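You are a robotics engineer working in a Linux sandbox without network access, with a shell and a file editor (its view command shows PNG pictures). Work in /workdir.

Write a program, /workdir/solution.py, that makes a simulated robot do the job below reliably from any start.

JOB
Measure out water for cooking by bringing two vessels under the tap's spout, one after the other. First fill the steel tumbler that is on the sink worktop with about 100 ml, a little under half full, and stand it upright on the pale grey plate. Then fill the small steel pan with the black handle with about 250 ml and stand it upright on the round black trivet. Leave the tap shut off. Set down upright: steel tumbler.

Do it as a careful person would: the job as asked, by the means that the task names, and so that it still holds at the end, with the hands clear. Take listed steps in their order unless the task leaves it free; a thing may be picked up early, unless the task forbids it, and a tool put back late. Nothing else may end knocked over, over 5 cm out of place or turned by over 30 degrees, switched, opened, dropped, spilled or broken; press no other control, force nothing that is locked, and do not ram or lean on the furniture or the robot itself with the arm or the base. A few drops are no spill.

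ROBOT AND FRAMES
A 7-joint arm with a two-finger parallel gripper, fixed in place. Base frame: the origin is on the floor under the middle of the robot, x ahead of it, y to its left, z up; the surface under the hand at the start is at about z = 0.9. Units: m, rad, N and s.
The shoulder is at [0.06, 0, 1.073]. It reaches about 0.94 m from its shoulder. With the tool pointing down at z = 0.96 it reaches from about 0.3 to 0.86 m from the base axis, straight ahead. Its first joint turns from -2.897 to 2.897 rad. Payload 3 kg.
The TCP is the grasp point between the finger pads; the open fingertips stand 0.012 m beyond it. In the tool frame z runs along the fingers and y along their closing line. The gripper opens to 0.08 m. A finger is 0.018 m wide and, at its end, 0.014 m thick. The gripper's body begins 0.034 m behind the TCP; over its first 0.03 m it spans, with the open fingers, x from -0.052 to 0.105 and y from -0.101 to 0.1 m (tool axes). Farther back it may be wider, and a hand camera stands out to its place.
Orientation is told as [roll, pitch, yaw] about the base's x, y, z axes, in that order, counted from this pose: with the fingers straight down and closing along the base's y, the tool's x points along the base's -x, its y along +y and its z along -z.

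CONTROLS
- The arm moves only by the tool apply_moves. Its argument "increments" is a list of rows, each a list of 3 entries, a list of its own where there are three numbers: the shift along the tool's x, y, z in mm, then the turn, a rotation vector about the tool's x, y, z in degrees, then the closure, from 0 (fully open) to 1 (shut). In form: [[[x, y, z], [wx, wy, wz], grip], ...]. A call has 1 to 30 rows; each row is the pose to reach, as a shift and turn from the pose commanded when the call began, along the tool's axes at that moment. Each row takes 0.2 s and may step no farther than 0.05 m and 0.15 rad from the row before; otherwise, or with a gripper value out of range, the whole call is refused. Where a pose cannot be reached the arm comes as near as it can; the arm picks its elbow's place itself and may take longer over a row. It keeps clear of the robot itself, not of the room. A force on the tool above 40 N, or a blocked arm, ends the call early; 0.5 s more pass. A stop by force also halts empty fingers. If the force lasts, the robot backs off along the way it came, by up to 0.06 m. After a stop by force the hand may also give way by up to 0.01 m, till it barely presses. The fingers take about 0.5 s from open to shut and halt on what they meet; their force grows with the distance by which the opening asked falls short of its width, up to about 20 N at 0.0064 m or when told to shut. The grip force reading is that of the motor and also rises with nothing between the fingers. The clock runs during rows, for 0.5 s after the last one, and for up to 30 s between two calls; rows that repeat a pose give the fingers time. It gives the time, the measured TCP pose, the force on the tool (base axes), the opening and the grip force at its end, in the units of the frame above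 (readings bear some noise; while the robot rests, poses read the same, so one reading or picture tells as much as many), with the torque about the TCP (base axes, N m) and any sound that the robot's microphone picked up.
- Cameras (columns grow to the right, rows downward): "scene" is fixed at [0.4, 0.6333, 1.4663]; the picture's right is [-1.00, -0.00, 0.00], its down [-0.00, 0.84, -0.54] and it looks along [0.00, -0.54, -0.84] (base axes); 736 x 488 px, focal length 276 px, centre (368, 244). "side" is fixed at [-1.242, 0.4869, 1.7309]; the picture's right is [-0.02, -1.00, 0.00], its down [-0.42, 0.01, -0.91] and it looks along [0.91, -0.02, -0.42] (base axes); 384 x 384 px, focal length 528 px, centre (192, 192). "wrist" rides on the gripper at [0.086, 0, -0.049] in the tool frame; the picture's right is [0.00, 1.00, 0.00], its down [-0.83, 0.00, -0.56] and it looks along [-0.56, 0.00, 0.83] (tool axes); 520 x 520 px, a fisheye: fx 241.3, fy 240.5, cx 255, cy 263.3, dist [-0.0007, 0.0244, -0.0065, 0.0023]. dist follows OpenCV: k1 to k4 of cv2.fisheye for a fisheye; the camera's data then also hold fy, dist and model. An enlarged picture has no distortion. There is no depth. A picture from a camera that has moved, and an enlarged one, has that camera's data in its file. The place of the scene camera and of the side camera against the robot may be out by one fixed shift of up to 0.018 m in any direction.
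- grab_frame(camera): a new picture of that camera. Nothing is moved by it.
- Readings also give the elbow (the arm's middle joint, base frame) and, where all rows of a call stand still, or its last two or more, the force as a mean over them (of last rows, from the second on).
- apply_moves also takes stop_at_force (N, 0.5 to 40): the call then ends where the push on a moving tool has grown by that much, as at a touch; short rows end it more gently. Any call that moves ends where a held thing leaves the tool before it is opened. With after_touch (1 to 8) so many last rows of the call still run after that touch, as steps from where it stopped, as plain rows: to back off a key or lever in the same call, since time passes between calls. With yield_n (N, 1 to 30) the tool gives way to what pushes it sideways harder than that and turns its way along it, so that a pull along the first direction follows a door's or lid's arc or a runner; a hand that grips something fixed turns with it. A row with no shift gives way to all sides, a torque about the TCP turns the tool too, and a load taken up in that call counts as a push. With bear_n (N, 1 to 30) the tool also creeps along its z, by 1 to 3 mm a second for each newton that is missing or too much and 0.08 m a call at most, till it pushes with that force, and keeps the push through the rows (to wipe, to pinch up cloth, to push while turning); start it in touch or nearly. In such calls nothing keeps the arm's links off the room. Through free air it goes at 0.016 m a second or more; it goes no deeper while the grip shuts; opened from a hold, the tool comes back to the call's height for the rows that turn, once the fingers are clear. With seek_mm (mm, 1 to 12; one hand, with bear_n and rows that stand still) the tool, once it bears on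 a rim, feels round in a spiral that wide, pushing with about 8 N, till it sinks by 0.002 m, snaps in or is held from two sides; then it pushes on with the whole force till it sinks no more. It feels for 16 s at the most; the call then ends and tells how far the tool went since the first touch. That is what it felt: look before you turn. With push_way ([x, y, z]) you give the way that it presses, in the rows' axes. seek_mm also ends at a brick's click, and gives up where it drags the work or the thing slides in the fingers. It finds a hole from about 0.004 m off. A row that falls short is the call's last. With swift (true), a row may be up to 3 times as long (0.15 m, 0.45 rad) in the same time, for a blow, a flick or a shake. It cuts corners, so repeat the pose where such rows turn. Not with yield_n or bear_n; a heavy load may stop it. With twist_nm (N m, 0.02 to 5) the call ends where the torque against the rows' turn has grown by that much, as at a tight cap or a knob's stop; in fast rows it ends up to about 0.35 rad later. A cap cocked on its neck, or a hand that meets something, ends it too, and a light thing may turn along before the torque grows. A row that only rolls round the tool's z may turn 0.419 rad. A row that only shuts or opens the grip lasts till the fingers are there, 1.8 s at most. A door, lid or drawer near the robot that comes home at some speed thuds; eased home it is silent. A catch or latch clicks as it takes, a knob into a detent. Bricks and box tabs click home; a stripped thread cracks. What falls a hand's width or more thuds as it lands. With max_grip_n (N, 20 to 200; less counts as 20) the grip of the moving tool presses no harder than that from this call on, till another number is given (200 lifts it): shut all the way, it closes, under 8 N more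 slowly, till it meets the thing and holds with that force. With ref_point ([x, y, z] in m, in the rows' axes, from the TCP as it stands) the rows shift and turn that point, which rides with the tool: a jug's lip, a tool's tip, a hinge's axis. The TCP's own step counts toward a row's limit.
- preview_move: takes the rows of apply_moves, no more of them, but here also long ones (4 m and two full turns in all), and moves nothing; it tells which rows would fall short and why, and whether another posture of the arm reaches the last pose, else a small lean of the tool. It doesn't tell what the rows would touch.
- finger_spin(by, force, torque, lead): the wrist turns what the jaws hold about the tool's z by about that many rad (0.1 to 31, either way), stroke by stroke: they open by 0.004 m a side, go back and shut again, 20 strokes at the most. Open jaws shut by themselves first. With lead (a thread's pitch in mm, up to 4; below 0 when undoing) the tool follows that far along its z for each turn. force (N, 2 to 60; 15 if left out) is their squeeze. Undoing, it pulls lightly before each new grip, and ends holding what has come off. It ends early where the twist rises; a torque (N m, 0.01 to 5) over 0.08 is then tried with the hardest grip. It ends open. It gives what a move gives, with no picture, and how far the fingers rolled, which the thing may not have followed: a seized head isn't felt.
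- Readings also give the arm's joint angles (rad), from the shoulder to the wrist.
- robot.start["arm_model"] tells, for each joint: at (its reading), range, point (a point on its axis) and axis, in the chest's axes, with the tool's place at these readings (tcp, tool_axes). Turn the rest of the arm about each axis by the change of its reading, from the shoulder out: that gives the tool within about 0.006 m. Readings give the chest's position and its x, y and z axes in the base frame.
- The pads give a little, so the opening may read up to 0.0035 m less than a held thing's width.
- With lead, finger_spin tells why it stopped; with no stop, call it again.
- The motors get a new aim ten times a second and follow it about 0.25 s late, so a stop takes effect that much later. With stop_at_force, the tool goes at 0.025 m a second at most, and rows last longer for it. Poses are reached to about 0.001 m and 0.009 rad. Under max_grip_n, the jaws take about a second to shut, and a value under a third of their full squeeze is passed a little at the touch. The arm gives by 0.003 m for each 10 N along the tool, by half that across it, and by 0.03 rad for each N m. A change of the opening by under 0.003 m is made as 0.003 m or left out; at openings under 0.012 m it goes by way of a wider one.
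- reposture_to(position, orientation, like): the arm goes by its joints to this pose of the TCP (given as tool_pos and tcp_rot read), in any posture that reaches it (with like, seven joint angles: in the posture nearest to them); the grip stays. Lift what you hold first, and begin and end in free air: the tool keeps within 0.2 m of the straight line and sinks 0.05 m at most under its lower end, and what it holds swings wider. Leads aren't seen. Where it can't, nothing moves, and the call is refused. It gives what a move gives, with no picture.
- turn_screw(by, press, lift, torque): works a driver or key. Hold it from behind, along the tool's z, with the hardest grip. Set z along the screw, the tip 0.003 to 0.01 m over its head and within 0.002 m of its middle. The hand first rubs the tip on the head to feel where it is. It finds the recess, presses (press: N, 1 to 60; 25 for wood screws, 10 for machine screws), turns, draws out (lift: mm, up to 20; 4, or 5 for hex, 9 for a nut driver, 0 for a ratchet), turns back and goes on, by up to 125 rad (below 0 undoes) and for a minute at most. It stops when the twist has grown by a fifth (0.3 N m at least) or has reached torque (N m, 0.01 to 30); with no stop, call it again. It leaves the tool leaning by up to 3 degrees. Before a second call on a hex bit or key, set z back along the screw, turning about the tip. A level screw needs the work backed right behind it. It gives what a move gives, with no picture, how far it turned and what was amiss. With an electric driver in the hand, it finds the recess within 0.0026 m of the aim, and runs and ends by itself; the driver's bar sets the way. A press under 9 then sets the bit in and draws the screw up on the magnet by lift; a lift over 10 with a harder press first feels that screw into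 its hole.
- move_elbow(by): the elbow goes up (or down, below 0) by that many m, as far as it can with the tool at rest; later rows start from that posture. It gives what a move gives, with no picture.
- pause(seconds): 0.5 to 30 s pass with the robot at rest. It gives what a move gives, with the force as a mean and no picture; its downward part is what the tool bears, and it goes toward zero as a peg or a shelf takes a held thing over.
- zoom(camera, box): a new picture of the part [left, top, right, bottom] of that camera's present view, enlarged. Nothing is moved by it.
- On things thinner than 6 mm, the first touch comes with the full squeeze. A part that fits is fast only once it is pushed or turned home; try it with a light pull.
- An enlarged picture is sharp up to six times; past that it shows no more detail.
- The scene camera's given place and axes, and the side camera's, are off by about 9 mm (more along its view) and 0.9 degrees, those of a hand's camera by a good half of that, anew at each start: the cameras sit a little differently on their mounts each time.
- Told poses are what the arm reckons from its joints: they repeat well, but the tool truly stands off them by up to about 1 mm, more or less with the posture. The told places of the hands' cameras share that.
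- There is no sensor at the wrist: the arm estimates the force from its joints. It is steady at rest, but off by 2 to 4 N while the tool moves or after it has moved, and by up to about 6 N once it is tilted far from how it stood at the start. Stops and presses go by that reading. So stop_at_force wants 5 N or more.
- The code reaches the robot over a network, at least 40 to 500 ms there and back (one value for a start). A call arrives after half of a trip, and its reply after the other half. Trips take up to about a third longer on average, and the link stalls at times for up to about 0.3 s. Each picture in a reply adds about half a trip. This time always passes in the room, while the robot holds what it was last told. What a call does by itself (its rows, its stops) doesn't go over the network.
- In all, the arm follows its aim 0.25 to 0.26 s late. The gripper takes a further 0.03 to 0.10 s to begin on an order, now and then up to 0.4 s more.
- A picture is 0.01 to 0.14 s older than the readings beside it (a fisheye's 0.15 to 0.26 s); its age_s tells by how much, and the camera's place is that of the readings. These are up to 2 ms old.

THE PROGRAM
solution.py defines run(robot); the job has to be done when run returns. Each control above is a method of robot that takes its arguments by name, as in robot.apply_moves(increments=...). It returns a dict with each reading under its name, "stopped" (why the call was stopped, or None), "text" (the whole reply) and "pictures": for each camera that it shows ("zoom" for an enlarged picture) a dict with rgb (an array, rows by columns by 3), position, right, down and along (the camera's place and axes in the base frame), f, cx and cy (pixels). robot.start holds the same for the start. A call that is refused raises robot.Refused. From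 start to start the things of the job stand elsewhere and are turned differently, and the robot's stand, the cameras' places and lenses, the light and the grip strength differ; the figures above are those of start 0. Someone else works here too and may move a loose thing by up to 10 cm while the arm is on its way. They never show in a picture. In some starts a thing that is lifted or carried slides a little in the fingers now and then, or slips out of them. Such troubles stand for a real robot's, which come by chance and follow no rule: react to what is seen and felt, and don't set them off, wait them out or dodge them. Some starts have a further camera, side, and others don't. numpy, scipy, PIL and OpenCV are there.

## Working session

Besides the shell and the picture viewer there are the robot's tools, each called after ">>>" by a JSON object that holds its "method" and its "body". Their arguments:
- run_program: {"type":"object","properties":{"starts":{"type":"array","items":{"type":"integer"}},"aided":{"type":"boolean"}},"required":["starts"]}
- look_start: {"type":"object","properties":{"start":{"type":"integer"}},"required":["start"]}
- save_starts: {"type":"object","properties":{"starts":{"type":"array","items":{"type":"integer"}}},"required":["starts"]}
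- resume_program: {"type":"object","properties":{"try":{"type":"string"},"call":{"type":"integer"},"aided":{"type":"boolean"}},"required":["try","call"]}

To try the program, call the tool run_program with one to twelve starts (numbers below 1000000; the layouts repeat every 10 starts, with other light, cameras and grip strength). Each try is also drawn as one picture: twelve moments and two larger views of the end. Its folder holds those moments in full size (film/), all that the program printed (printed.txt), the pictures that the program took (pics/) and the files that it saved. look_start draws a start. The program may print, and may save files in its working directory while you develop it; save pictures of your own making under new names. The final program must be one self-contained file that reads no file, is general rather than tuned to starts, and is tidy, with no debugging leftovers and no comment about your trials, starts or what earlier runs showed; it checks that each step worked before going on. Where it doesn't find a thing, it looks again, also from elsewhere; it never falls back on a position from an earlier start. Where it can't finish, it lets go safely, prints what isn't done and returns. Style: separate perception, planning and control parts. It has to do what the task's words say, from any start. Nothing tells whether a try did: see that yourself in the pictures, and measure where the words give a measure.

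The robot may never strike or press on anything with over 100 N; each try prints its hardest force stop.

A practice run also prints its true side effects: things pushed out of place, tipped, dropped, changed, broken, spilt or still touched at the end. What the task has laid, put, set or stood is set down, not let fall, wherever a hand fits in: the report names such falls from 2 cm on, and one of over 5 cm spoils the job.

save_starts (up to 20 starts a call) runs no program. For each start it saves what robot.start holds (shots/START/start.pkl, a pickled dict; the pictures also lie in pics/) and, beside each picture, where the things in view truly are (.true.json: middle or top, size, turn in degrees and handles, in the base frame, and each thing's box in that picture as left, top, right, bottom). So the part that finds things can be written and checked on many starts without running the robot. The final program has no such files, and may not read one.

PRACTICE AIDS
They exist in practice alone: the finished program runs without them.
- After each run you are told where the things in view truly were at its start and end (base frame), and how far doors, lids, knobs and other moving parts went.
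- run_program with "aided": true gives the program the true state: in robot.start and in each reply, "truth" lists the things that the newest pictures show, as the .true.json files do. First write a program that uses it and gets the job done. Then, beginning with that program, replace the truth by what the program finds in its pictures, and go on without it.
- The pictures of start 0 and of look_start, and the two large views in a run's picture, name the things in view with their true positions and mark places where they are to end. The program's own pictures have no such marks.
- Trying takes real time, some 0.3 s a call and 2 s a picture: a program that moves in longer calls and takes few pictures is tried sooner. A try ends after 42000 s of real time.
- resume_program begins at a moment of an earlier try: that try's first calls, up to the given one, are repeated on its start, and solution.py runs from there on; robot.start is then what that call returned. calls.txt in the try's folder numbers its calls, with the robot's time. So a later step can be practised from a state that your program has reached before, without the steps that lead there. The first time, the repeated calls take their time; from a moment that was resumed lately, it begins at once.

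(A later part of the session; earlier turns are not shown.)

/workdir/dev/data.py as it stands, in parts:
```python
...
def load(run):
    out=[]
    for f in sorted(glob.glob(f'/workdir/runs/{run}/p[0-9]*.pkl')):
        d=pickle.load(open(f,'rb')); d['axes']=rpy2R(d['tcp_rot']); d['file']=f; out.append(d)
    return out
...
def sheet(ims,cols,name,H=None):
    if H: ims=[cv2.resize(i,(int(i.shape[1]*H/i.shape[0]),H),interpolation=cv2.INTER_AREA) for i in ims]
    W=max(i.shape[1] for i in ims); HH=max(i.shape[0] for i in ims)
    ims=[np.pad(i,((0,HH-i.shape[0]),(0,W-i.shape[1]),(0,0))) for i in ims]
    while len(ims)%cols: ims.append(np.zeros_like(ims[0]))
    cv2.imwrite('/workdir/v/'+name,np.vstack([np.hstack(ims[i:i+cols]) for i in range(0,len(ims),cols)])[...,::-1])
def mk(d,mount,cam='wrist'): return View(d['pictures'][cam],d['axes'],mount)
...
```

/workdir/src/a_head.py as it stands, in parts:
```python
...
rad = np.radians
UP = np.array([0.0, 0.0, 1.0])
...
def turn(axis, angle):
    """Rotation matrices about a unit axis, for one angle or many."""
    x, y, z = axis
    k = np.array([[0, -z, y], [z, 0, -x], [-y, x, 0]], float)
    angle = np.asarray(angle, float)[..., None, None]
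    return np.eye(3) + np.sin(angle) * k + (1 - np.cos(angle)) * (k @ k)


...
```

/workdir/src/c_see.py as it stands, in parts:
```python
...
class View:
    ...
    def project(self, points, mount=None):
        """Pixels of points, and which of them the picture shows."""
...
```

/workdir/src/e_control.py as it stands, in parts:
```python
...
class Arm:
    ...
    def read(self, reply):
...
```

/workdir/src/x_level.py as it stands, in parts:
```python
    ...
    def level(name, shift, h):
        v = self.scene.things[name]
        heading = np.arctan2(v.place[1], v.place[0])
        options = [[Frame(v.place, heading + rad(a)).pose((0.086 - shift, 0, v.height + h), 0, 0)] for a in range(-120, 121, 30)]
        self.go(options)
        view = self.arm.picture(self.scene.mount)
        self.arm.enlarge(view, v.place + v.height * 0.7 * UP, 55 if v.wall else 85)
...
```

```bash
cd /workdir; grep -H "flow\|lever is\|broke\|searched" runs/020_*/log.txt | cut -c6-130; grep "turn_lever\|TRUE tap\|lever is\|plan cost\|stream" runs/020_start46/log.txt | cut -c1-200 | sed -n '5,22p;28,60p'
```

```text
020_start35/log.txt:   lever is 5.1 push 7.3
020_start35/log.txt:   lever is 5.5 push 6.8
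020_start35/log.txt:   flow 7.39 own 8.70 +- 1.69 lever 7.24 in stream 13.60
020_start35/log.txt:   flow 7.16 own 7.07 +- 0.32 lever 7.24 in stream 35.10
020_start35/log.txt:   lever is -0.4 push 13.1
020_start39/log.txt:   lever is 5.4 push 0.2
020_start39/log.txt:   flow 7.72 own 8.31 +- 0.59 lever 7.17 in stream 13.00
020_start39/log.txt:   flow 7.15 own 7.09 +- 0.12 lever 7.17 in stream 35.00
020_start39/log.txt:   lever is -0.1 push 13.3
020_start40/log.txt:   lever is 5.2 push 1.5
020_start40/log.txt:   approach broke steel tumbler 3 False False
020_start40/log.txt:   flow 6.72 own 6.66 +- 0.50 lever 6.79 in stream 14.90
020_start40/log.txt:   flow 6.49 own 6.45 +- 0.16 lever 6.79 in stream 38.60
020_start40/log.txt:   searched trivet [0.0626 0.5248 0.9   ] -0.0 0.74
020_start40/log.txt:   lever is -0.3 push 10.0
020_start41/log.txt:   lever is 4.9 push 6.4
020_start41/log.txt:   lever is 5.8 push 5.2
020_start41/log.txt:   searched steel tumbler [0.6449 0.0965 0.9   ] -0.8 0.54
020_start41/log.txt:   approach broke steel tumbler 2 False False
020_start41/log.txt:   searched steel tumbler [0.645  0.0972 0.9   ] -0.3 0.56
020_start41/log.txt:   approach broke steel tumbler 2 False False
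020_start41/log.txt:   flow 7.54 own 7.22 +- 0.68 lever 7.81 in stream 13.30
020_start41/log.txt:   searched plate [0.599  0.3276 0.9   ] 1.1 0.49
020_start41/log.txt:   approach broke plate 2 False False
020_start41/log.txt:   flow 7.62 own 7.62 +- 0.18 lever 7.81 in stream 33.00
020_start41/log.txt:   lever is 0.1 push 13.4
020_start42/log.txt:   lever is 5.0 push 1.8
020_start42/log.txt:   lever is 6.2 push 0.2
020_start42/log.txt:   lever is 6.2 push 5.2
020_start42/log.txt:   lever is 6.0 push 6.5
020_start42/log.txt:   lever is 5.3 push 7.6
020_start42/log.txt:   flow 6.96 own 6.98 +- 0.77 lever 6.95 in stream 14.40
020_start42/log.txt:   flow 7.20 own 7.23 +- 0.16 lever 6.95 in stream 34.70
020_start42/log.txt:   lever is -0.8 push 8.3
020_start43/log.txt:   lever is 5.1 push 2.7
020_start43/log.txt:   flow 6.85 own 7.02 +- 0.50 lever 6.66 in stream 15.40
020_start43/log.txt:   flow 6.52 own 6.46 +- 0.14 lever 6.66 in stream 38.30
020_start43/log.txt:   lever is -1.2 push 6.1
020_start43/log.txt:   lever is -1.3 push 11.2
020_start44/log.txt:   lever is 5.2 push 0.9
020_start44/log.txt:   flow 7.22 own 7.55 +- 0.55 lever 6.89 in stream 13.90
020_start44/log.txt:   flow 7.30 own 7.34 +- 0.37 lever 6.89 in stream 34.30
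020_start44/log.txt:   lever is -0.2 push 11.2
020_start46/log.txt:   lever is 5.2 push 2.3
020_start46/log.txt:   flow 7.52 own 8.97 +- 0.84 lever 6.88 in stream 13.30
020_start46/log.txt:   flow 9.24 own 9.55 +- 0.20 lever 6.88 in stream 27.00
020_start46/log.txt:   lever is -1.9 push 4.2
020_start46/log.txt:   searched pan [0.0688 0.5557 0.918 ] 341.9 0.45
020_start47/log.txt:   lever is 4.9 push 4.4
020_start47/log.txt:   lever is 5.5 push 2.2
020_start47/log.txt:   flow 6.91 own 6.37 +- 0.64 lever 7.38 in stream 14.50
020_start47/log.txt:   searched steel tumbler [0.5755 0.3607 0.905 ] -0.0 0.83
020_start47/log.txt:   flow 6.52 own 6.50 +- 0.12 lever 7.38 in stream 38.30
020_start47/log.txt:   lever is -0.3 push 8.0
020_start48/log.txt:   lever is 4.9 push 2.3
020_start48/log.txt:   lever is 5.4 push 3.5
020_start48/log.txt:   flow 7.36 own 9.11 +- 1.52 lever 7.12 in stream 13.60
020_start48/log.txt:   flow 7.33 own 7.30 +- 0.27 lever 7.12 in stream 34.10
020_start48/log.txt:   lever is -0.2 push 13.4
  #10 apply t 29.0 (44s) p [0.439, 0.3162, 1.1701] r [-0.004, -0.082, 0.176] F [-1.5, -2.4, 1.3] T [0.41, 0.0, -0.11] w 0.0401 0.1 q [0.93, -0.26, -0.2, 2.11, -0.1, 1.22, 0.59]   open_tap/turn_lever
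   plan cost 49.3 clear 0.019 at [26, 1, 39] swivel 0.57 end -0.22 [0.841 0.416 1.038] [80. 75.] [ 0.45  1.06 -0.22  0.86  1.65  1.08 -1.81] top 1.162
  #11 apply t 35.0 (52s) p [0.8311, 0.3578, 1.0555] r [-0.016, -1.314, 1.412] F [-1.3, -3.1, 0.4] T [0.19, 0.06, -0.42] w 0.0401 0.1 q [0.39, 0.88, -0.21, 1.11, 1.64, 1.14, -1.91]   open_tap/turn_leve
  #12 apply t 38.5 (56s) p [0.8402, 0.4177, 1.0371] r [0.017, -1.309, 1.379] F [-0.6, -4.1, 0.6] T [0.21, 0.13, -0.36] w 0.0401 0.1 q [0.43, 1.05, -0.19, 0.86, 1.62, 1.06, -1.8] {'stop_at_force': 10} 
  #13 apply t 39.8 (57s) p [0.8415, 0.4156, 1.037] r [0.072, -1.309, 1.323] F [3.5, -3.4, 0.8] T [0.41, 0.49, -0.62] w 0.0116 41.7 q [0.43, 1.06, -0.19, 0.85, 1.62, 1.07, -1.79]   open_tap/turn_lever
      TRUE tap lever [0.838, 0.417, 0.972] tilt None yaw None now 1.3 in tool [0.063 0.002 0.018]
  #14 apply t 40.9 (58s) p [0.8413, 0.4154, 1.037] r [0.117, -1.311, 1.281] F [-0.5, -2.4, 1.2] T [0.47, 0.52, -0.65] w 0.0116 41.8 q [0.43, 1.06, -0.18, 0.85, 1.62, 1.07, -1.78]   open_tap/turn_lever
      TRUE tap lever [0.838, 0.417, 0.972] tilt None yaw None now 1.6 in tool [0.063 0.002 0.018]
  #15 apply t 42.8 (68s) p [0.8359, 0.4098, 1.0368] r [-0.146, -1.391, 1.541] F [0.4, 0.0, -0.2] T [0.3, 0.63, -0.17] w 0.0116 42.1 q [0.43, 1.01, -0.19, 0.96, 1.74, 1.1, -1.94]   open_tap/turn_lever
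      TRUE tap lever [0.837, 0.415, 0.972] tilt None yaw None now 6.9 in tool [0.063 0.001 0.017]
   lever is 5.2 push 2.3
  #16 apply t 43.8 (85s) p [0.8358, 0.4098, 1.0368] r [-0.126, -1.391, 1.527] F [-2.3, 0.0, -0.8] T [0.29, 0.31, -0.37] w 0.0116 42.1 q [0.43, 1.02, -0.19, 0.95, 1.74, 1.11, -1.93]   open_tap/turn_lev
  #17 apply t 45.1 (108s) p [0.8361, 0.4091, 1.0369] r [-0.15, -1.393, 1.55] F [-1.4, -2.8, -0.9] T [0.33, 0.11, -0.61] w 0.0405 0.0 q [0.43, 1.02, -0.19, 0.95, 1.74, 1.1, -1.94]   open_tap/turn_lever
  #18 apply t 47.0 (140s) p [0.8307, 0.3577, 1.0532] r [-0.005, -1.305, 1.407] F [-2.8, -1.8, 0.0] T [0.14, 0.07, -0.65] w 0.0405 0.0 q [0.4, 0.89, -0.23, 1.1, 1.64, 1.16, -1.9]   open_tap/turn_lever
   plan cost 29.0 clear 0.027 at [0, 0, 11] swivel 0.53 end 0.01 [0.441 0.319 1.17 ] [10.  5.] [ 0.7  -0.25  0.01  2.11 -0.04  1.21  0.55] top 1.210
   stream 0.8384615384615385
   plan cost 22.5 clear 0.032 at [29, 2, 29] swivel 0.17 end 0.16 [0.48  0.62  0.975] [92. 25.] [ 0.81  0.57  0.16  1.63  0.32  0.63 -0.91] top 1.210
   plan cost 32.7 clear 0.009 at [23, 1, 42] swivel 0.15 end 0.00 [0.66  0.316 0.97 ] [85. 50.] [ 0.35  0.42  0.    1.89  1.22  0.83 -2.01] top 1.017
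   plan cost 58.9 clear 0.018 at [29, 0, 46] swivel 0.47 end 0.47 [-0.057  0.502  0.967] [203.  -2.] [ 1.34  0.05  0.47  2.31 -0.08  0.78 -1.68] top 1.020
   plan cost 11.9 clear 0.042 at [0, 1, 3] swivel 0.20 end -0.20 [0.441 0.319 1.17 ] [10.  5.] [ 0.93 -0.25 -0.2   2.11 -0.1   1.21  0.59] top 1.170
  #84 apply t 205.8 (2077s) p [0.4409, 0.3194, 1.1711] r [-0.004, -0.087, 0.176] F [-0.8, 0.3, 0.6] T [-0.04, 0.09, -0.04] w 0.0401 0.0 q [0.9, -0.25, -0.16, 2.1, -0.1, 1.22, 0.59]   shut_tap/turn_lev
   plan cost 43.5 clear 0.022 at [26, 1, 39] swivel 0.47 end -0.17 [0.835 0.41  1.038] [80. 70.] [ 0.43  1.   -0.17  0.91  1.51  1.04 -1.77] top 1.178
  #85 apply t 211.3 (2111s) p [0.8255, 0.3572, 1.0587] r [-0.002, -1.222, 1.401] F [-1.3, -4.4, 0.1] T [0.35, -0.01, -0.38] w 0.0401 0.1 q [0.38, 0.85, -0.16, 1.12, 1.5, 1.09, -1.84]   shut_tap/turn_l
  #86 apply t 214.8 (2131s) p [0.8344, 0.4108, 1.0379] r [0.002, -1.222, 1.398] F [-1.7, -4.3, 0.8] T [0.19, 0.19, -0.59] w 0.0401 0.0 q [0.42, 1.0, -0.14, 0.92, 1.48, 1.03, -1.76] {'stop_at_force': 1
  #87 apply t 216.1 (2139s) p [0.835, 0.4103, 1.0379] r [-0.017, -1.221, 1.424] F [0.6, -3.2, 1.2] T [0.12, -0.17, -0.56] w 0.0116 42.5 q [0.41, 1.01, -0.14, 0.9, 1.48, 1.04, -1.77]   shut_tap/turn_le
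      TRUE tap lever [0.837, 0.415, 0.972] tilt None yaw None now 7.6 in tool [ 0.06  -0.001  0.027]
  #88 apply t 217.1 (2146s) p [0.835, 0.4103, 1.0379] r [-0.035, -1.22, 1.445] F [-2.8, -3.5, 0.6] T [0.24, -0.15, -0.63] w 0.0116 41.8 q [0.41, 1.01, -0.14, 0.9, 1.48, 1.04, -1.77]   shut_tap/turn_le
  #89 apply t 219.2 (2156s) p [0.8426, 0.4178, 1.0381] r [0.143, -1.11, 1.279] F [-7.4, -4.9, 0.1] T [0.25, -0.22, -0.73] w 0.0116 42.0 q [0.42, 1.15, -0.21, 0.64, 1.35, 1.1, -1.5]   shut_tap/turn_lev
      TRUE tap lever [0.839, 0.417, 0.972] tilt None yaw None now 0.6 in tool [ 0.06  -0.001  0.028]
   lever is -1.9 push 4.2
  #90 apply t 220.3 (2158s) p [0.8427, 0.418, 1.0381] r [0.134, -1.109, 1.292] F [-7.3, -4.8, -0.1] T [0.34, -0.18, -0.83] w 0.0116 42.1 q [0.42, 1.16, -0.21, 0.62, 1.35, 1.1, -1.5]   shut_tap/turn_le
      TRUE tap lever [0.839, 0.417, 0.972] tilt None yaw None now 0.5 in tool [ 0.06  -0.     0.028]
  #91 apply t 221.6 (2159s) p [0.8427, 0.418, 1.038] r [0.145, -1.115, 1.283] F [-2.4, -3.1, -0.1] T [0.29, 0.06, -0.71] w 0.0405 0.1 q [0.42, 1.16, -0.2, 0.62, 1.35, 1.1, -1.51]   shut_tap/turn_lever
  #92 apply t 223.7 (2161s) p [0.8255, 0.3545, 1.0577] r [0.0, -1.223, 1.401] F [-1.3, -1.4, 0.7] T [0.07, 0.27, -0.18] w 0.0405 0.0 q [0.38, 0.85, -0.18, 1.13, 1.51, 1.11, -1.84]   shut_tap/turn_leve
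   plan cost 27.3 clear 0.025 at [0, 0, 11] swivel 0.46 end -0.05 [0.441 0.319 1.17 ] [10.  5.] [ 0.77 -0.25 -0.05  2.11 -0.06  1.21  0.56] top 1.211
   stream 0.06538461538461539
   plan cost 2.0 clear 0.051 at [23, 1, 3] swivel 0.22 end 0.22 [0.229 0.488 1.2  ] [45.  0.] [ 1.   -0.15  0.22  1.9   0.03  1.38  0.42] top 1.200
   plan cost 1.2 clear 0.057 at [23, 1, 3] swivel 0.07 end 0.07 [0.229 0.488 1.2  ] [45.  0.] [ 1.17 -0.15  0.07  1.9   0.01  1.38  0.44] top 1.200
   plan cost 6.7 clear 0.060 at [0, 1, 3] swivel 0.11 end -0.11 [0.307 0.411 1.22 ] [135.   0.] [ 1.15 -0.26 -0.11  1.97 -0.03  1.43 -1.31] top 1.220
   plan cost 7.7 clear 0.043 at [23, 1, 3] swivel 0.15 end 0.07 [0.172 0.516 1.2  ] [45.  0.] [ 1.29 -0.11  0.07  1.86  0.01  1.39  0.56] top 1.217
   plan cost 4.4 clear 0.046 at [0, 1, 3] swivel 0.10 end 0.04 [0.285 0.432 1.22 ] [-35.   0.] [ 1.04 -0.23  0.04  1.95  0.01  1.43  1.69] top 1.220
   plan cost 13.5 clear 0.065 at [23, 1, 3] swivel 0.11 end -0.07 [0.285 0.503 1.24 ] [135.   0.] [ 1.22 -0.03 -0.07  1.67 -0.    1.5  -1.21] top 1.257
   plan cost 7.6 clear 0.049 at [23, 1, 3] swivel 0.08 end 0.07 [0.15  0.608 1.22 ] [45.  0.] [ 1.36  0.18  0.07  1.45 -0.01  1.51  0.64] top 1.237
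   plan cost 4.9 clear 0.053 at [0, 1, 3] swivel 0.19 end -0.19 [0.264 0.524 1.24 ] [-35.   0.] [ 1.38  0.01 -0.19  1.62  0.    1.51  1.81] top 1.240
   plan cost 7.5 clear 0.062 at [0, 1, 3] swivel 0.23 end -0.23 [0.337 0.658 1.159] [-52.   0.] [ 1.32  0.58 -0.23  1.03  0.13  1.55  2.03] top 1.263
   plan cost 1022.8 clear -1.000 at [0, 2, 29] swivel 0.06 end 0.04 [0.3   0.714 1.159] [-22.   0.] [ 1.23  0.75  0.04  0.74 -0.02  1.64  1.64] top 1.178
```

```bash
cd /workdir; cut -c1-215 runs/020_start47/log.txt | grep -v pause | sed -n '46,125p'
```

```text
  #24 grab_frame (128s) {'camera': 'wrist'} open_tap/water_runs
  #25 zoom (129s) {'camera': 'wrist', 'box': [161, 241, 301, 381]} open_tap/water_runs
   stream 0.4576923076923077
  #26 apply t 52.3 (130s) p [0.4358, -0.0896, 1.1679] r [0.003, -0.092, -0.606] F [-0.7, -0.3, 0.9] T [0.06, 0.15, 0.05] w 0.0799 0.0 q [-0.36, -0.61, 0.11, 2.42, 0.04, 1.24, 0.33]   serve/pick
   plan cost 149.2 clear 0.005 at [29, 1, 25] swivel 0.18 end 0.17 [0.692 0.104 0.975] [29. 25.] [ 0.    0.25  0.17  2.15  0.3   0.35 -0.61] top 1.167
  #27 apply t 56.4 (134s) p [0.6713, 0.0912, 1.0849] r [0.0, -0.435, 0.494] F [0.3, 1.3, 1.9] T [-0.41, 0.09, -0.1] w 0.0799 0.0 q [-0.02, 0.03, 0.15, 2.13, 0.26, 0.59, -0.56]   serve/pick/approach/go
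  #28 grab_frame (136s) {'camera': 'wrist'} serve/pick/approach
   follow plate [0.5775 0.3409 0.9   ] -0.3 0.95
   follow pan [0.4146 0.0832 0.9   ] 184.7 None
   follow steel tumbler [0.6939 0.1053 0.9   ] 0.4 0.88
  #29 apply t 59.3 (139s) p [0.6685, 0.0914, 1.0349] r [0.0, -0.436, 0.503] F [0.6, -1.5, -0.2] T [0.1, 0.06, 0.16] w 0.0799 0.1 q [-0.02, 0.09, 0.16, 2.19, 0.31, 0.47, -0.61] {'stop_at_force': 7}  serve/pick/approa
  #30 grab_frame (140s) {'camera': 'wrist'} serve/pick/approach
   follow steel tumbler [0.6967 0.107  0.9   ] 0.6 0.64
  #31 apply t 62.7 (143s) p [0.6728, 0.0937, 0.9751] r [0.0, -0.436, 0.503] F [0.7, 0.8, -0.7] T [-0.3, 0.03, -0.15] w 0.0799 0.1 q [-0.02, 0.2, 0.18, 2.22, 0.35, 0.33, -0.66] {'stop_at_force': 7}  serve/pick/approa
  #32 grab_frame (145s) {'camera': 'wrist'} serve/pick/approach
   flank -1.0 14.1
   flank 1.0 8.7
  #33 apply t 64.6 (146s) p [0.6935, 0.1058, 0.9748] r [0.0, -0.436, 0.503] F [0.0, -0.9, -1.3] T [0.01, -0.15, -0.08] w 0.0799 0.0 q [0.01, 0.26, 0.16, 2.14, 0.3, 0.35, -0.61] {'stop_at_force': 7}  serve/pick
  #34 apply t 66.1 (148s) p [0.6934, 0.1056, 0.9748] r [0.0, -0.436, 0.503] F [0.1, -1.2, -1.1] T [0.03, -0.13, -0.07] w 0.0659 19.8 q [0.01, 0.26, 0.16, 2.14, 0.3, 0.35, -0.61]   serve/pick
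  #35 apply t 67.9 (151s) p [0.6942, 0.1052, 1.0102] r [0.0, -0.436, 0.494] F [1.7, 0.4, -1.8] T [0.09, 0.21, 0.01] w 0.0666 20.1 q [0.02, 0.2, 0.14, 2.12, 0.28, 0.43, -0.57]   serve/pick
      TRUE steel tumbler [0.702, 0.109, 0.979] tilt 13 yaw 178.0 now None in tool [ 0.005 -0.     0.032]
   plan cost 42.3 clear 0.009 at [23, 1, 42] swivel 0.37 end -0.32 [ 0.587 -0.243  0.97 ] [20. 50.] [-0.21  0.14 -0.32  2.29  1.52  0.66 -2.13] top 1.023
  #36 apply t 73.3 (167s) p [0.5313, -0.2638, 0.9685] r [0.004, -0.876, 0.346] F [1.2, -0.2, -2.8] T [-0.08, 0.07, -0.02] w 0.0666 19.8 q [-0.3, 0.05, -0.34, 2.4, 1.46, 0.71, -2.18]   serve/fill/go
      TRUE steel tumbler [0.551, -0.257, 0.944] tilt 38 yaw 164.0 now None in tool [ 0.005 -0.     0.032]
  #37 apply t 74.9 (188s) p [0.5873, -0.2424, 0.9703] r [-0.004, -0.868, 0.353] F [1.7, -0.8, -2.4] T [-0.08, 0.1, -0.15] w 0.0666 20.4 q [-0.24, 0.14, -0.28, 2.29, 1.51, 0.65, -2.12]   serve/fill
      TRUE steel tumbler [0.607, -0.236, 0.945] tilt 38 yaw 164.0 now None in tool [ 0.006 -0.001  0.032]
  #46 apply t 89.4 (864s) p [0.5297, -0.2641, 0.9696] r [-0.002, -0.878, 0.352] F [2.8, -0.2, -3.8] T [0.17, 0.12, -0.24] w 0.0666 20.2 q [-0.3, 0.05, -0.34, 2.41, 1.46, 0.72, -2.18]   serve/fill
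      TRUE steel tumbler [0.55, -0.258, 0.945] tilt 38 yaw 164.0 now None in tool [ 0.005 -0.001  0.032]
   flow 6.91 own 6.37 +- 0.64 lever 7.38 in stream 14.50
steel tumbler: 100 ml
   plan cost 64.8 clear -0.000 at [29, 0, 42] swivel 0.36 end 0.25 [0.578 0.338 0.98 ] [101.  25.] [ 0.27  0.27  0.25  2.02  0.5   0.79 -1.6 ] top 1.098
  #47 apply t 96.5 (1115s) p [0.5817, 0.3189, 1.051] r [-0.003, -0.444, 1.759] F [0.1, -0.8, 1.0] T [-0.13, 0.1, -0.15] w 0.0666 19.8 q [0.25, 0.16, 0.21, 1.97, 0.49, 0.94, -1.58]   serve/stand/approach/go
      TRUE steel tumbler [0.581, 0.327, 1.02] tilt 13 yaw -110.0 now None in tool [ 0.006 -0.001  0.031]
  #48 grab_frame (1119s) {'camera': 'wrist'} serve/stand/approach
   follow plate [0.579  0.3402 0.9   ] 1.5 1.0
  #49 apply t 99.0 (1154s) p [0.5793, 0.3361, 1.0149] r [0.007, -0.431, 1.749] F [0.7, 0.0, 1.6] T [-0.05, 0.1, -0.08] w 0.0666 19.9 q [0.27, 0.22, 0.22, 1.99, 0.48, 0.87, -1.56] {'stop_at_force': 7}  serve/stand/ap
      TRUE steel tumbler [0.578, 0.344, 0.983] tilt 13 yaw -110.0 now None in tool [ 0.006 -0.     0.032]
  #50 grab_frame (1158s) {'camera': 'wrist'} serve/stand/approach
   follow plate [0.5785 0.3407 0.9   ] 1.1 0.99
  #51 apply t 101.9 (1201s) p [0.5793, 0.338, 0.9875] r [0.004, -0.436, 1.75] F [0.4, -0.7, 3.9] T [-0.19, -0.02, -0.06] w 0.0666 19.7 q [0.27, 0.26, 0.23, 2.01, 0.5, 0.8, -1.59] {'stop_at_force': 7} stopped in row 
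      TRUE steel tumbler [0.578, 0.346, 0.956] tilt 13 yaw -110.0 now None in tool [ 0.006 -0.     0.032]
  #52 apply t 102.9 (1251s) p [0.5793, 0.338, 0.9875] r [0.004, -0.436, 1.75] F [0.5, -0.4, 3.4] T [-0.15, -0.04, -0.06] w 0.0795 0.1 q [0.27, 0.26, 0.23, 2.01, 0.5, 0.8, -1.59]   serve/stand/set_down/let_go
      TRUE steel tumbler [0.575, 0.361, 0.952] tilt 0 yaw -112.0 now None in tool [-0.006 -0.     0.042]
  #53 apply t 105.7 (1333s) p [0.5832, 0.3132, 1.0975] r [-0.005, -0.438, 1.756] F [1.6, -1.6, -0.4] T [0.13, 0.2, 0.17] w 0.0795 0.1 q [0.23, 0.11, 0.22, 1.92, 0.46, 1.04, -1.54]   serve/stand/set_down/let_go
  #54 grab_frame (1336s) {'camera': 'wrist'} serve
   follow plate [0.5786 0.3403 0.9   ] 1.2 0.96
   follow trivet [0.3358 0.3759 0.9   ] 0.4 0.85
   follow pan [0.4146 0.0832 0.9   ] 184.7 None
   follow steel tumbler [0.5791 0.3456 0.905 ] 100.6 0.18
   searched steel tumbler [0.5755 0.3607 0.905 ] -0.0 0.83
  #55 apply t 107.0 (1348s) p [0.5832, 0.3134, 1.0973] r [-0.005, -0.438, 1.756] F [1.6, -1.6, -0.4] T [0.12, 0.2, 0.17] w 0.0555 0.0 q [0.23, 0.11, 0.22, 1.92, 0.46, 1.04, -1.54]   serve/pick
  #56 repos t 108.1 (1365s) p [0.5837, 0.3136, 1.098] r [-0.005, -0.438, 1.756] F [0.9, 0.3, 0.1] T [-0.22, -0.01, 0.11] w 0.0555 0.1 q [0.39, 0.11, 0.05, 1.91, 0.48, 1.05, -1.55] {'position': [0.5838444572730019, 0
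   plan cost 12.0 clear 0.036 at [29, 0, 36] swivel 0.04 end 0.01 [0.549 0.094 0.949] [5. 0.] [ 0.19  0.03  0.01  2.38 -0.    0.73  0.11] top 1.172
  #57 apply t 113.0 (1426s) p [0.5491, 0.0942, 1.0895] r [-0.004, 0.005, 0.082] F [0.6, 0.0, 0.4] T [-0.15, 0.08, 0.07] w 0.0555 0.2 q [0.18, -0.16, 0.01, 2.2, 0.0, 1.1, 0.11]   serve/pick/approach/go
  #58 grab_frame (1429s) {'camera': 'wrist'} serve/pick/approach
   follow plate [0.5793 0.3415 0.9   ] 1.2 0.98
   follow trivet [0.3358 0.3759 0.9   ] 0.4 None
   follow pan [0.4153 0.0835 0.9   ] 184.6 0.9
  #59 apply t 117.6 (1492s) p [0.5499, 0.0944, 0.9985] r [0.004, 0.0, 0.085] F [0.0, 0.0, 1.6] T [0.13, -0.05, 0.15] w 0.0555 0.1 q [0.18, -0.05, 0.01, 2.33, 0.01, 0.86, 0.1] {'stop_at_force': 7}  serve/pick/approac
  #60 grab_frame (1496s) {'camera': 'wrist'} serve/pick/approach
   follow pan [0.4145 0.0832 0.9   ] 184.6 0.79
  #61 apply t 120.5 (1537s) p [0.5491, 0.0942, 0.9492] r [0.005, 0.0, 0.077] F [-0.5, -0.4, 3.8] T [-0.06, -0.13, 0.04] w 0.0555 0.0 q [0.18, 0.03, 0.02, 2.38, 0.0, 0.73, 0.11] {'stop_at_force': 7}  serve/pick
  #62 apply t 121.7 (1554s) p [0.5489, 0.0941, 0.9495] r [-0.002, 0.002, 0.077] F [-1.0, 0.1, 2.7] T [-0.02, -0.21, 0.04] w 0.0056 20.1 q [0.18, 0.03, 0.02, 2.38, -0.0, 0.74, 0.12]   serve/pick
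  #63 apply t 123.5 (1579s) p [0.5493, 0.0932, 0.9842] r [-0.005, -0.002, 0.075] F [0.1, 1.1, -1.7] T [0.01, -0.36, 0.12] w 0.0056 20.3 q [0.18, -0.03, 0.02, 2.35, -0.01, 0.82, 0.12]   serve/pick
      TRUE milk pan [0.491, 0.085, 0.983] tilt 0 yaw 5.0 now None in tool [ 0.059 -0.004  0.001]
   plan cost 23.4 clear 0.025 at [23, 1, 42] swivel 0.42 end -0.35 [ 0.478 -0.339  0.97 ] [-140.   -8.] [-0.37  0.1  -0.35  2.24  0.24  0.8   1.56] top 1.022
  #64 apply t 130.0 (1675s) p [0.4149, -0.3939, 0.9703] r [-0.002, 0.129, -2.44] F [-1.3, 1.5, -2.1] T [-0.46, 0.17, 0.04] w 0.0056 19.8 q [-0.42, 0.09, -0.45, 2.25, 0.23, 0.83, 1.42]   serve/fill/go
      TRUE milk pan [0.458, -0.353, 0.977] tilt 7 yaw -139.0 now None in tool [ 0.06  -0.003  0.001]
  #65 apply t 131.6 (1708s) p [0.4784, -0.338, 0.9713] r [0.0, 0.148, -2.44] F [-0.4, 0.7, -3.8] T [-0.28, 0.2, 0.07] w 0.0056 20.6 q [-0.34, 0.1, -0.38, 2.24, 0.26, 0.81, 1.55]   serve/fill
      TRUE milk pan [0.521, -0.297, 0.979] tilt 8 yaw -139.0 now None in tool [ 0.059 -0.004  0.001]
  #89 apply t 169.9 (2031s) p [0.4131, -0.3942, 0.9698] r [0.0, 0.136, -2.449] F [1.1, -0.6, -5.3] T [-0.59, 0.91, 0.11] w 0.0052 20.1 q [-0.42, 0.09, -0.45, 2.25, 0.24, 0.82, 1.41]   serve/fill
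      TRUE milk pan [0.456, -0.354, 0.975] tilt 6 yaw -140.0 now None in tool [ 0.059 -0.004  0.003]
   flow 6.52 own 6.50 +- 0.12 lever 7.38 in stream 38.30
pan: 250 ml
   plan cost 73.2 clear 0.018 at [29, 0, 46] swivel 0.43 end 0.35 [0.294 0.504 0.967] [108.  -2.] [ 0.81  0.17  0.35  2.14 -0.11  0.87 -0.67] top 1.020
  #90 apply t 175.9 (2064s) p [0.4407, -0.0817, 1.0147] r [0.007, 0.093, -0.279] F [0.0, 0.3, -4.0] T [-0.29, -0.98, 0.25] w 0.0052 19.8 q [-0.03, -0.36, -0.18, 2.58, -0.06, 1.01, 0.12]   serve/stand/approach/go
      TRUE milk pan [0.383, -0.069, 1.017] tilt 4 yaw -16.0 now None in tool [ 0.059 -0.004  0.003]
  #91 apply t 180.9 (2090s) p [0.4577, 0.3492, 1.0136] r [0.009, 0.033, 1.892] F [-0.9, 0.0, -4.9] T [0.62, 0.11, 0.0] w 0.0052 20.4 q [0.54, 0.02, 0.19, 2.19, -0.04, 0.95, -1.14]   serve/stand/approach/go
      TRUE milk pan [0.48, 0.295, 1.012] tilt 1 yaw 109.0 now None in tool [ 0.058 -0.004  0.003]
  #92 grab_frame (2092s) {'camera': 'wrist'} serve/stand/approach
```

```bash
cd /workdir/dev; cat > t16.py <<'E'
exec(open('data.py').read())
ims=[]
for run in ('020_start47','020_start41','020_start40'):
    ds=load(run)
    k=[d for d in ds if d['tag'].startswith('serve/pick/approach') and d['grip_width']>0.07][-1]
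    hs=[d for d in ds if d['tag'].startswith('serve/stand') and d['grip_width']>0.05][:2]
    for d in [k]+hs: ims.append(d['pictures']['wrist']['rgb'])
sheet(ims,3,'held.png')
E
python3 t16.py; cd ..; for r in runs/01[89]_* runs/020_*; do echo $r $(grep "TRUE steel" $r/log.txt | grep -o "in tool.*" | awk -F'[][]' '{print $2}' | awk '$3<0.045 && $3>0.01 {printf "(%s %s %s) ",$1,$2,$3}' | cut -c1-200); done;  for r in runs/01[89]_* runs/020_*; do echo $r $(grep "TRUE milk" $r/log.txt | grep -o "in tool.*" | awk -F'[][]' '{print $2}' | awk '$3<0.02 {printf "(%s %s %s) ",$1,$2,$3}' | cut -c1-200); done
```

```text
runs/018_start20 (0.009 -0.001 0.026) (0.01 -0. 0.026) (0.01 -0. 0.026) (0.01 -0. 0.025) (0.01 -0. 0.026) (0.01 0. 0.025) (0.01 0. 0.026)
runs/018_start27 (0.012 -0. 0.026) (0.012 -0.001 0.025) (0.012 -0.001 0.026) (0.012 -0.001 0.026) (0.012 -0. 0.025) (0.012 -0.001 0.026) (0.012 -0.001 0.025) (0.012 -0.001 0.026)
runs/019_start31 (0.009 -0. 0.027) (0.01 -0. 0.027) (0.01 -0. 0.026) (0.01 -0. 0.027) (0.01 0. 0.027) (0.01 -0.001 0.027) (0.01 0. 0.027)
runs/019_start32 (0.01 0. 0.026) (0.01 -0.001 0.026) (0.01 -0.001 0.026) (0.011 -0. 0.026) (0.011 -0. 0.026) (0.01 -0. 0.026) (0.01 -0.001 0.026)
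runs/019_start33 (0.007 0.001 0.027) (0.007 0. 0.028) (0.007 0. 0.028) (0.007 0. 0.028) (0.008 0. 0.027) (0.008 -0. 0.028) (0.007 0.001 0.027)
runs/019_start34 (0.009 0. 0.026) (0.01 0. 0.026) (0.01 -0. 0.026) (0.01 0. 0.026) (0.01 -0. 0.026) (0.009 -0. 0.026) (0.009 -0. 0.026)
runs/019_start35 (0.011 -0.001 0.025) (0.011 -0.001 0.025) (0.011 0. 0.025) (0.011 -0. 0.025) (0.011 -0. 0.026) (0.011 -0.001 0.025)
runs/019_start36 (0.011 -0. 0.025) (0.01 -0. 0.026) (0.011 -0. 0.026) (0.01 0. 0.025) (0.01 -0. 0.025) (0.01 0. 0.025) (0.01 0. 0.025)
runs/019_start38 (0.009 -0.001 0.027) (0.009 -0. 0.026) (0.009 -0. 0.027) (0.009 -0. 0.027) (0.01 -0. 0.026) (0.009 -0.001 0.026) (0.009 -0. 0.027)
runs/019_start39 (0.011 -0. 0.027) (0.01 -0.001 0.026) (0.01 -0.001 0.027) (0.01 -0.001 0.027) (0.01 0. 0.027) (0.01 -0.001 0.027) (0.01 -0.001 0.026)
runs/020_start35 (0.01 -0. 0.026) (0.01 -0.001 0.027) (0.01 -0.001 0.026) (0.01 -0. 0.026) (0.01 0. 0.027) (0.011 -0. 0.027) (0.01 -0. 0.026)
runs/020_start39 (0.009 -0. 0.027) (0.009 -0. 0.027) (0.008 -0. 0.028) (0.009 -0. 0.027) (0.009 -0.001 0.027) (0.009 -0.001 0.027) (0.008 -0. 0.027)
runs/020_start40 (0.01 -0. 0.026) (0.009 0. 0.027) (0.009 0. 0.027) (0.01 0. 0.026) (0.009 -0. 0.026) (0.01 0. 0.026) (0.009 0. 0.026)
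runs/020_start41 (0.008 -0. 0.027) (0.007 -0. 0.027) (0.007 -0. 0.027) (0.008 -0. 0.028) (0.008 0. 0.026) (0.007 -0. 0.027) (0.008 -0.001 0.027) (0.008 -0.001 0.028) (0.008 -0. 0.027)
runs/020_start42 (0.011 0. 0.026) (0.011 0. 0.026) (0.01 -0.001 0.026) (0.01 -0.001 0.025) (0.011 -0. 0.025) (0.011 -0.001 0.026) (0.011 0. 0.025)
runs/020_start43 (0.01 -0.001 0.026) (0.01 0. 0.026) (0.011 0.001 0.026) (0.011 0. 0.026) (0.01 -0. 0.025) (0.01 -0.001 0.026) (0.01 0. 0.026)
runs/020_start44 (0.009 0. 0.027) (0.008 -0. 0.026) (0.009 -0. 0.027) (0.009 0. 0.027) (0.009 -0. 0.027) (0.009 -0.001 0.026) (0.009 -0. 0.027)
runs/020_start46 (0.011 -0. 0.026) (0.01 -0. 0.025) (0.011 -0. 0.025) (0.01 -0. 0.026) (0.01 0. 0.026) (0.011 -0. 0.025) (0.01 0. 0.026)
runs/020_start47 (0.005 -0. 0.032) (0.005 -0. 0.032) (0.006 -0.001 0.032) (0.005 -0.001 0.032) (0.006 -0.001 0.031) (0.006 -0. 0.032) (0.006 -0. 0.032) (-0.006 -0. 0.042)
runs/020_start48 (0.012 -0.001 0.025) (0.011 -0. 0.025) (0.012 -0. 0.025) (0.012 -0.001 0.025) (0.011 0. 0.025) (0.011 0. 0.025) (0.012 0. 0.025)
runs/018_start20 (0.059 -0.004 0.001) (0.058 -0.003 0.001) (0.059 -0.004 0.001) (0.058 -0.004 0.004) (0.058 -0.005 0.003) (0.058 -0.004 0.003) (0.058 -0.003 0.003) (0.057 -0.004 0.003) (0.058 -0.004 0.003)
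runs/018_start27 (0.061 -0.005 0.002) (0.06 -0.005 0.002) (0.061 -0.005 0.003) (0.061 -0.005 0.002) (0.06 -0.005 0.003) (0.061 -0.005 0.002) (0.06 -0.004 0.003) (0.06 -0.004 0.003) (0.06 -0.004 0.002) (0.06 -0.005 0.0
runs/019_start31 (0.059 -0.004 0.001) (0.059 -0.003 0.001) (0.059 -0.004 0.001) (0.059 -0.003 0.002) (0.06 -0.003 0.001) (0.059 -0.003 0.001) (0.059 -0.003 0.001) (0.059 -0.003 0.001)
runs/019_start32 (0.059 -0.004 0.001) (0.059 -0.004 0.001) (0.059 -0.004 0.001) (0.059 -0.004 0.003) (0.059 -0.004 0.002) (0.058 -0.004 0.003) (0.058 -0.004 0.002) (0.058 -0.003 0.002) (0.059 -0.004 0.002)
runs/019_start33 (0.06 -0.003 0.001) (0.059 -0.004 0.002) (0.06 -0.004 0.001) (0.059 -0.004 0.002) (0.059 -0.003 0.002) (0.059 -0.004 0.002) (0.059 -0.004 0.002) (0.059 -0.003 0.002)
runs/019_start34 (0.059 -0.003 0.001) (0.059 -0.004 0.001) (0.058 -0.004 0.001) (0.059 -0.004 0.001) (0.059 -0.004 0.002) (0.059 -0.004 0.001) (0.058 -0.004 0.001) (0.059 -0.004 0.002) (0.059 -0.003 0.001)
runs/019_start35
runs/019_start36 (0.06 -0.004 0.002) (0.06 -0.004 0.003) (0.06 -0.003 0.003) (0.059 -0.004 0.003) (0.06 -0.003 0.003) (0.06 -0.003 0.004) (0.059 -0.004 0.003)
runs/019_start38 (0.059 -0.004 -0.) (0.059 -0.004 0.001) (0.058 -0.004 0.) (0.058 -0.004 0.001) (0.058 -0.003 0.001) (0.059 -0.004 0.001) (0.058 -0.004 0.001) (0.058 -0.004 0.001) (0.059 -0.004 0.001)
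runs/019_start39 (0.059 -0.004 0.002) (0.059 -0.004 0.002) (0.06 -0.004 0.002) (0.059 -0.004 0.002) (0.06 -0.004 0.002) (0.059 -0.004 0.002) (0.059 -0.004 0.003) (0.059 -0.003 0.002) (0.06 -0.004 0.003) (0.059 -0.004
runs/020_start35 (0.059 -0.004 0.001) (0.059 -0.004 0.001) (0.059 -0.004 0.002) (0.059 -0.004 0.001) (0.059 -0.005 0.002) (0.059 -0.004 0.002) (0.059 -0.004 0.002)
runs/020_start39 (0.059 -0.004 0.001) (0.059 -0.003 0.) (0.059 -0.004 0.001) (0.059 -0.003 0.001) (0.059 -0.004 0.001) (0.059 -0.003 0.001) (0.059 -0.004 0.)
runs/020_start40 (0.058 -0.003 0.001) (0.058 -0.003 0.001) (0.058 -0.003 0.001) (0.058 -0.004 0.001) (0.058 -0.003 0.001) (0.058 -0.003 0.001) (0.058 -0.003 0.001)
runs/020_start41 (0.058 -0.004 0.001) (0.057 -0.006 0.001) (0.057 -0.005 0.001) (0.057 -0.005 0.002) (0.057 -0.005 0.001) (0.057 -0.004 0.002) (0.057 -0.005 0.001)
runs/020_start42 (0.059 -0.004 0.) (0.058 -0.003 0.) (0.059 -0.003 0.) (0.059 -0.004 0.001) (0.058 -0.004 0.001) (0.058 -0.003 0.001) (0.058 -0.004 0.)
runs/020_start43 (0.059 -0.004 0.001) (0.06 -0.004 0.001) (0.059 -0.004 0.001) (0.059 -0.005 0.001) (0.058 -0.004 0.002) (0.058 -0.004 0.002) (0.058 -0.004 0.001)
runs/020_start44 (0.059 -0.002 0.001) (0.06 -0.003 0.) (0.06 -0.003 0.001) (0.06 -0.003 0.001) (0.059 -0.003 0.001) (0.059 -0.003 0.001) (0.059 -0.003 0.001)
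runs/020_start46 (0.059 -0.003 0.001) (0.06 -0.003 0.001) (0.06 -0.002 0.002) (0.059 -0.003 0.002) (0.059 -0.003 0.002) (0.06 -0.003 0.002) (0.059 -0.003 0.001)
runs/020_start47 (0.059 -0.004 0.001) (0.06 -0.003 0.001) (0.059 -0.004 0.001) (0.059 -0.004 0.003) (0.059 -0.004 0.003) (0.058 -0.004 0.003) (0.058 -0.005 0.003) (0.058 -0.005 0.003)
runs/020_start48 (0.059 -0.004 0.) (0.058 -0.004 0.001) (0.059 -0.003 0.001) (0.058 -0.004 0.001) (0.058 -0.003 0.001) (0.059 -0.004 0.001) (0.059 -0.004 0.001)
```

View /workdir/v/held.png

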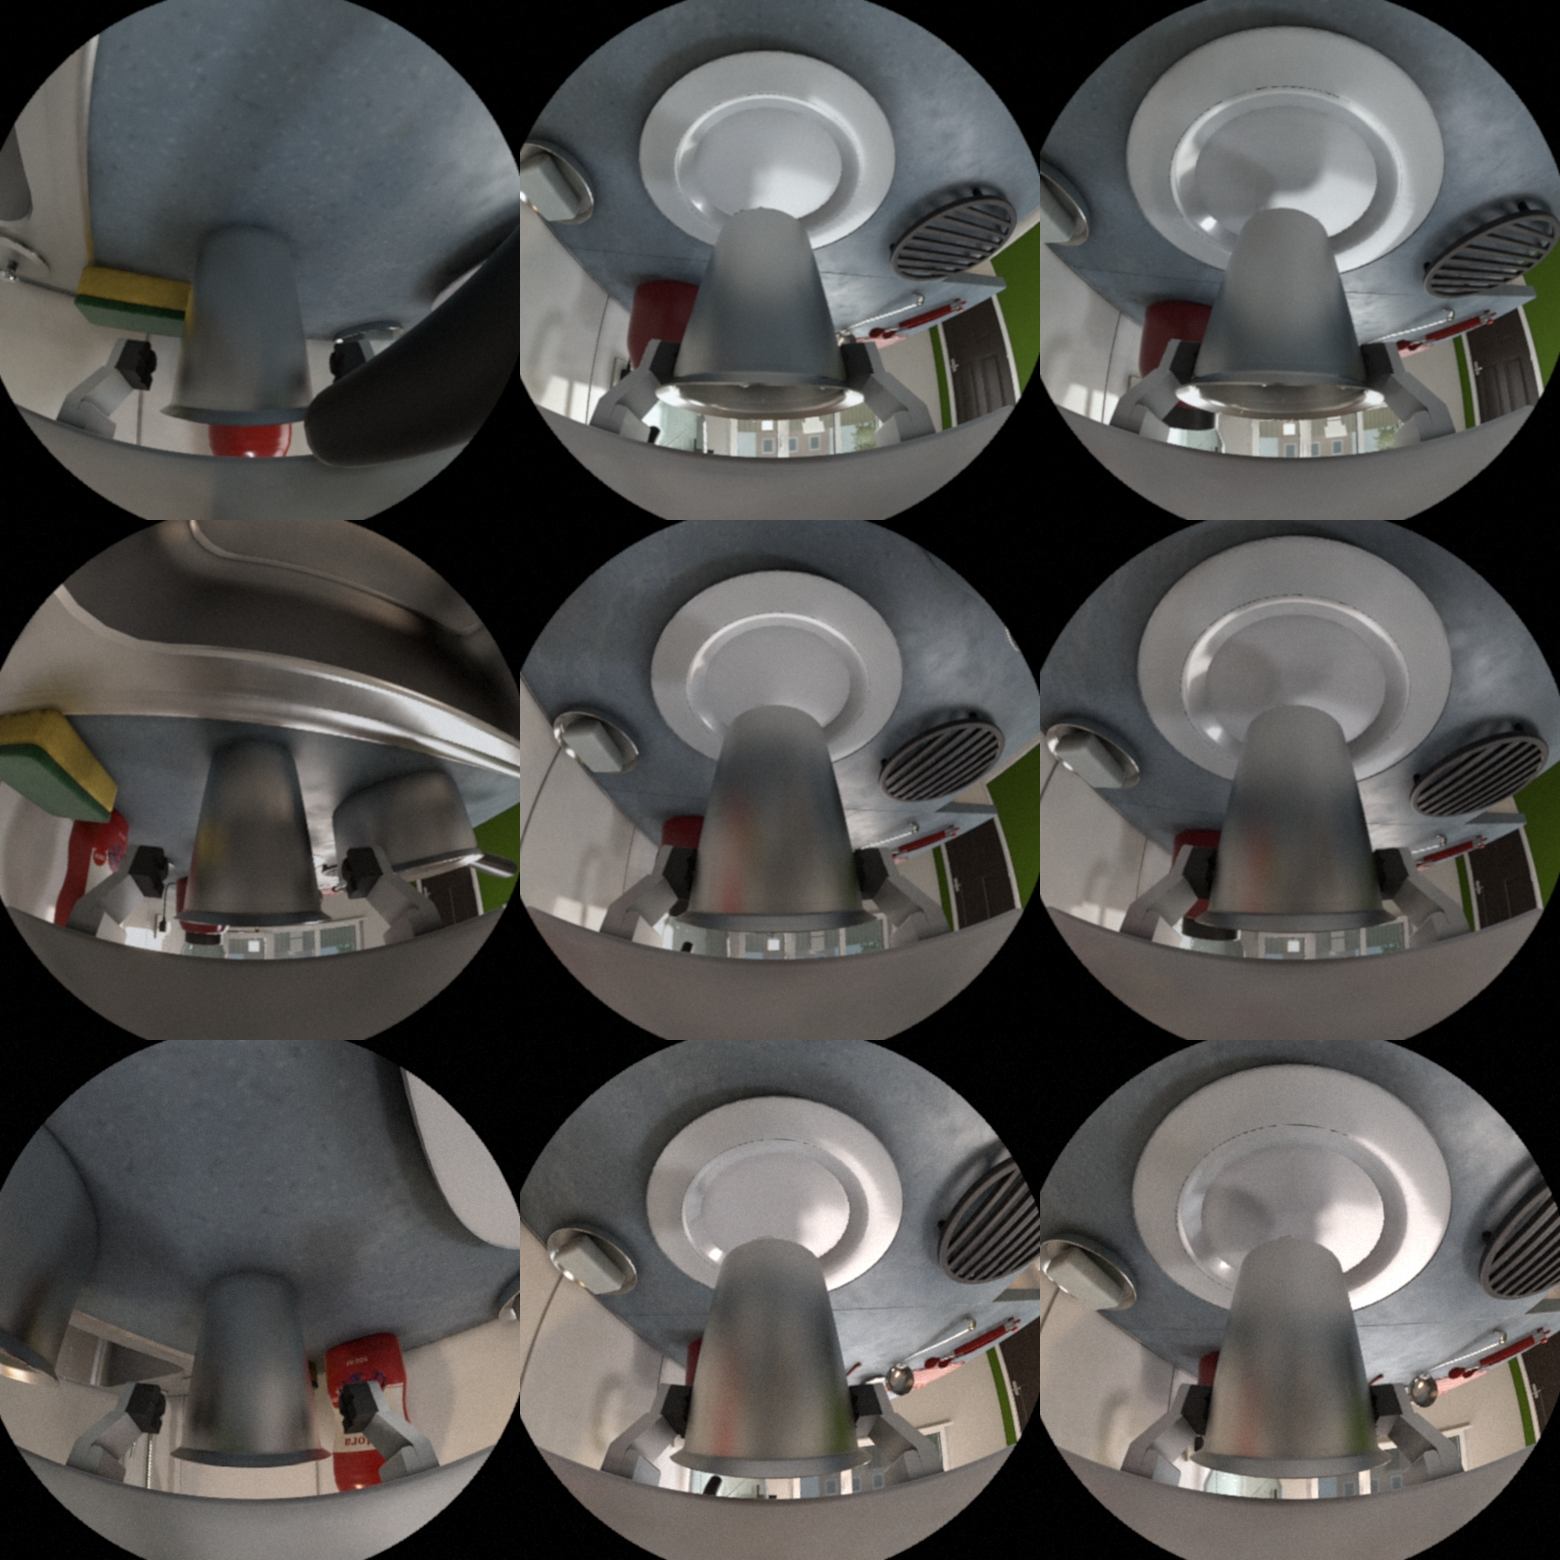

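```bash
cd /workdir/dev; cat >> data.py <<'E'
import re
def mount_of(run):
    txt=open(f'/workdir/runs/{run}/log.txt').read()
    return np.array(re.findall(r'measure_sink \S+ \[(.*?)\]',txt)[-1].split(),float)/1000
E
cat > t17.py <<'E'
exec(open('data.py').read())
from scipy.spatial import ConvexHull
PROFILE=[(0.022,0.0),(0.0255,0.003),(0.0272,0.008),(0.0285,0.02),(0.034,0.085)]
ims=[]
for run,tilt in (('020_start47',13),('020_start41',0),('020_start40',0),('020_start42',0)):
    m=mount_of(run)
    d=[d for d in load(run) if d['tag'].startswith('serve/stand') and d['grip_width']>0.05][0]
    v=mk(d,m); t=d['known']['steel tumbler']; c=np.array(t['centre'])
    R=turn(d['axes'][:,1],rad(-tilt)); 
    im=cv2.resize(v.lens['rgb'],None,fx=3,fy=3,interpolation=cv2.INTER_CUBIC)
    for r,z in PROFILE+[(0.0397,0.0926),(0.0324,0.0888)]:
        P=c+(r*level(rad(np.arange(0,360,6)))+(z-0.047)*UP)@R.T
        for a in v.project(P)[0]: cv2.circle(im,tuple(((a+.5)*3).astype(int).tolist()),1,(255,255,0),-1)
    ims.append(im[500:1380,380:1180])
sheet(ims,2,'held.png')
E
python3 t17.py
```

```text
(no output)
```

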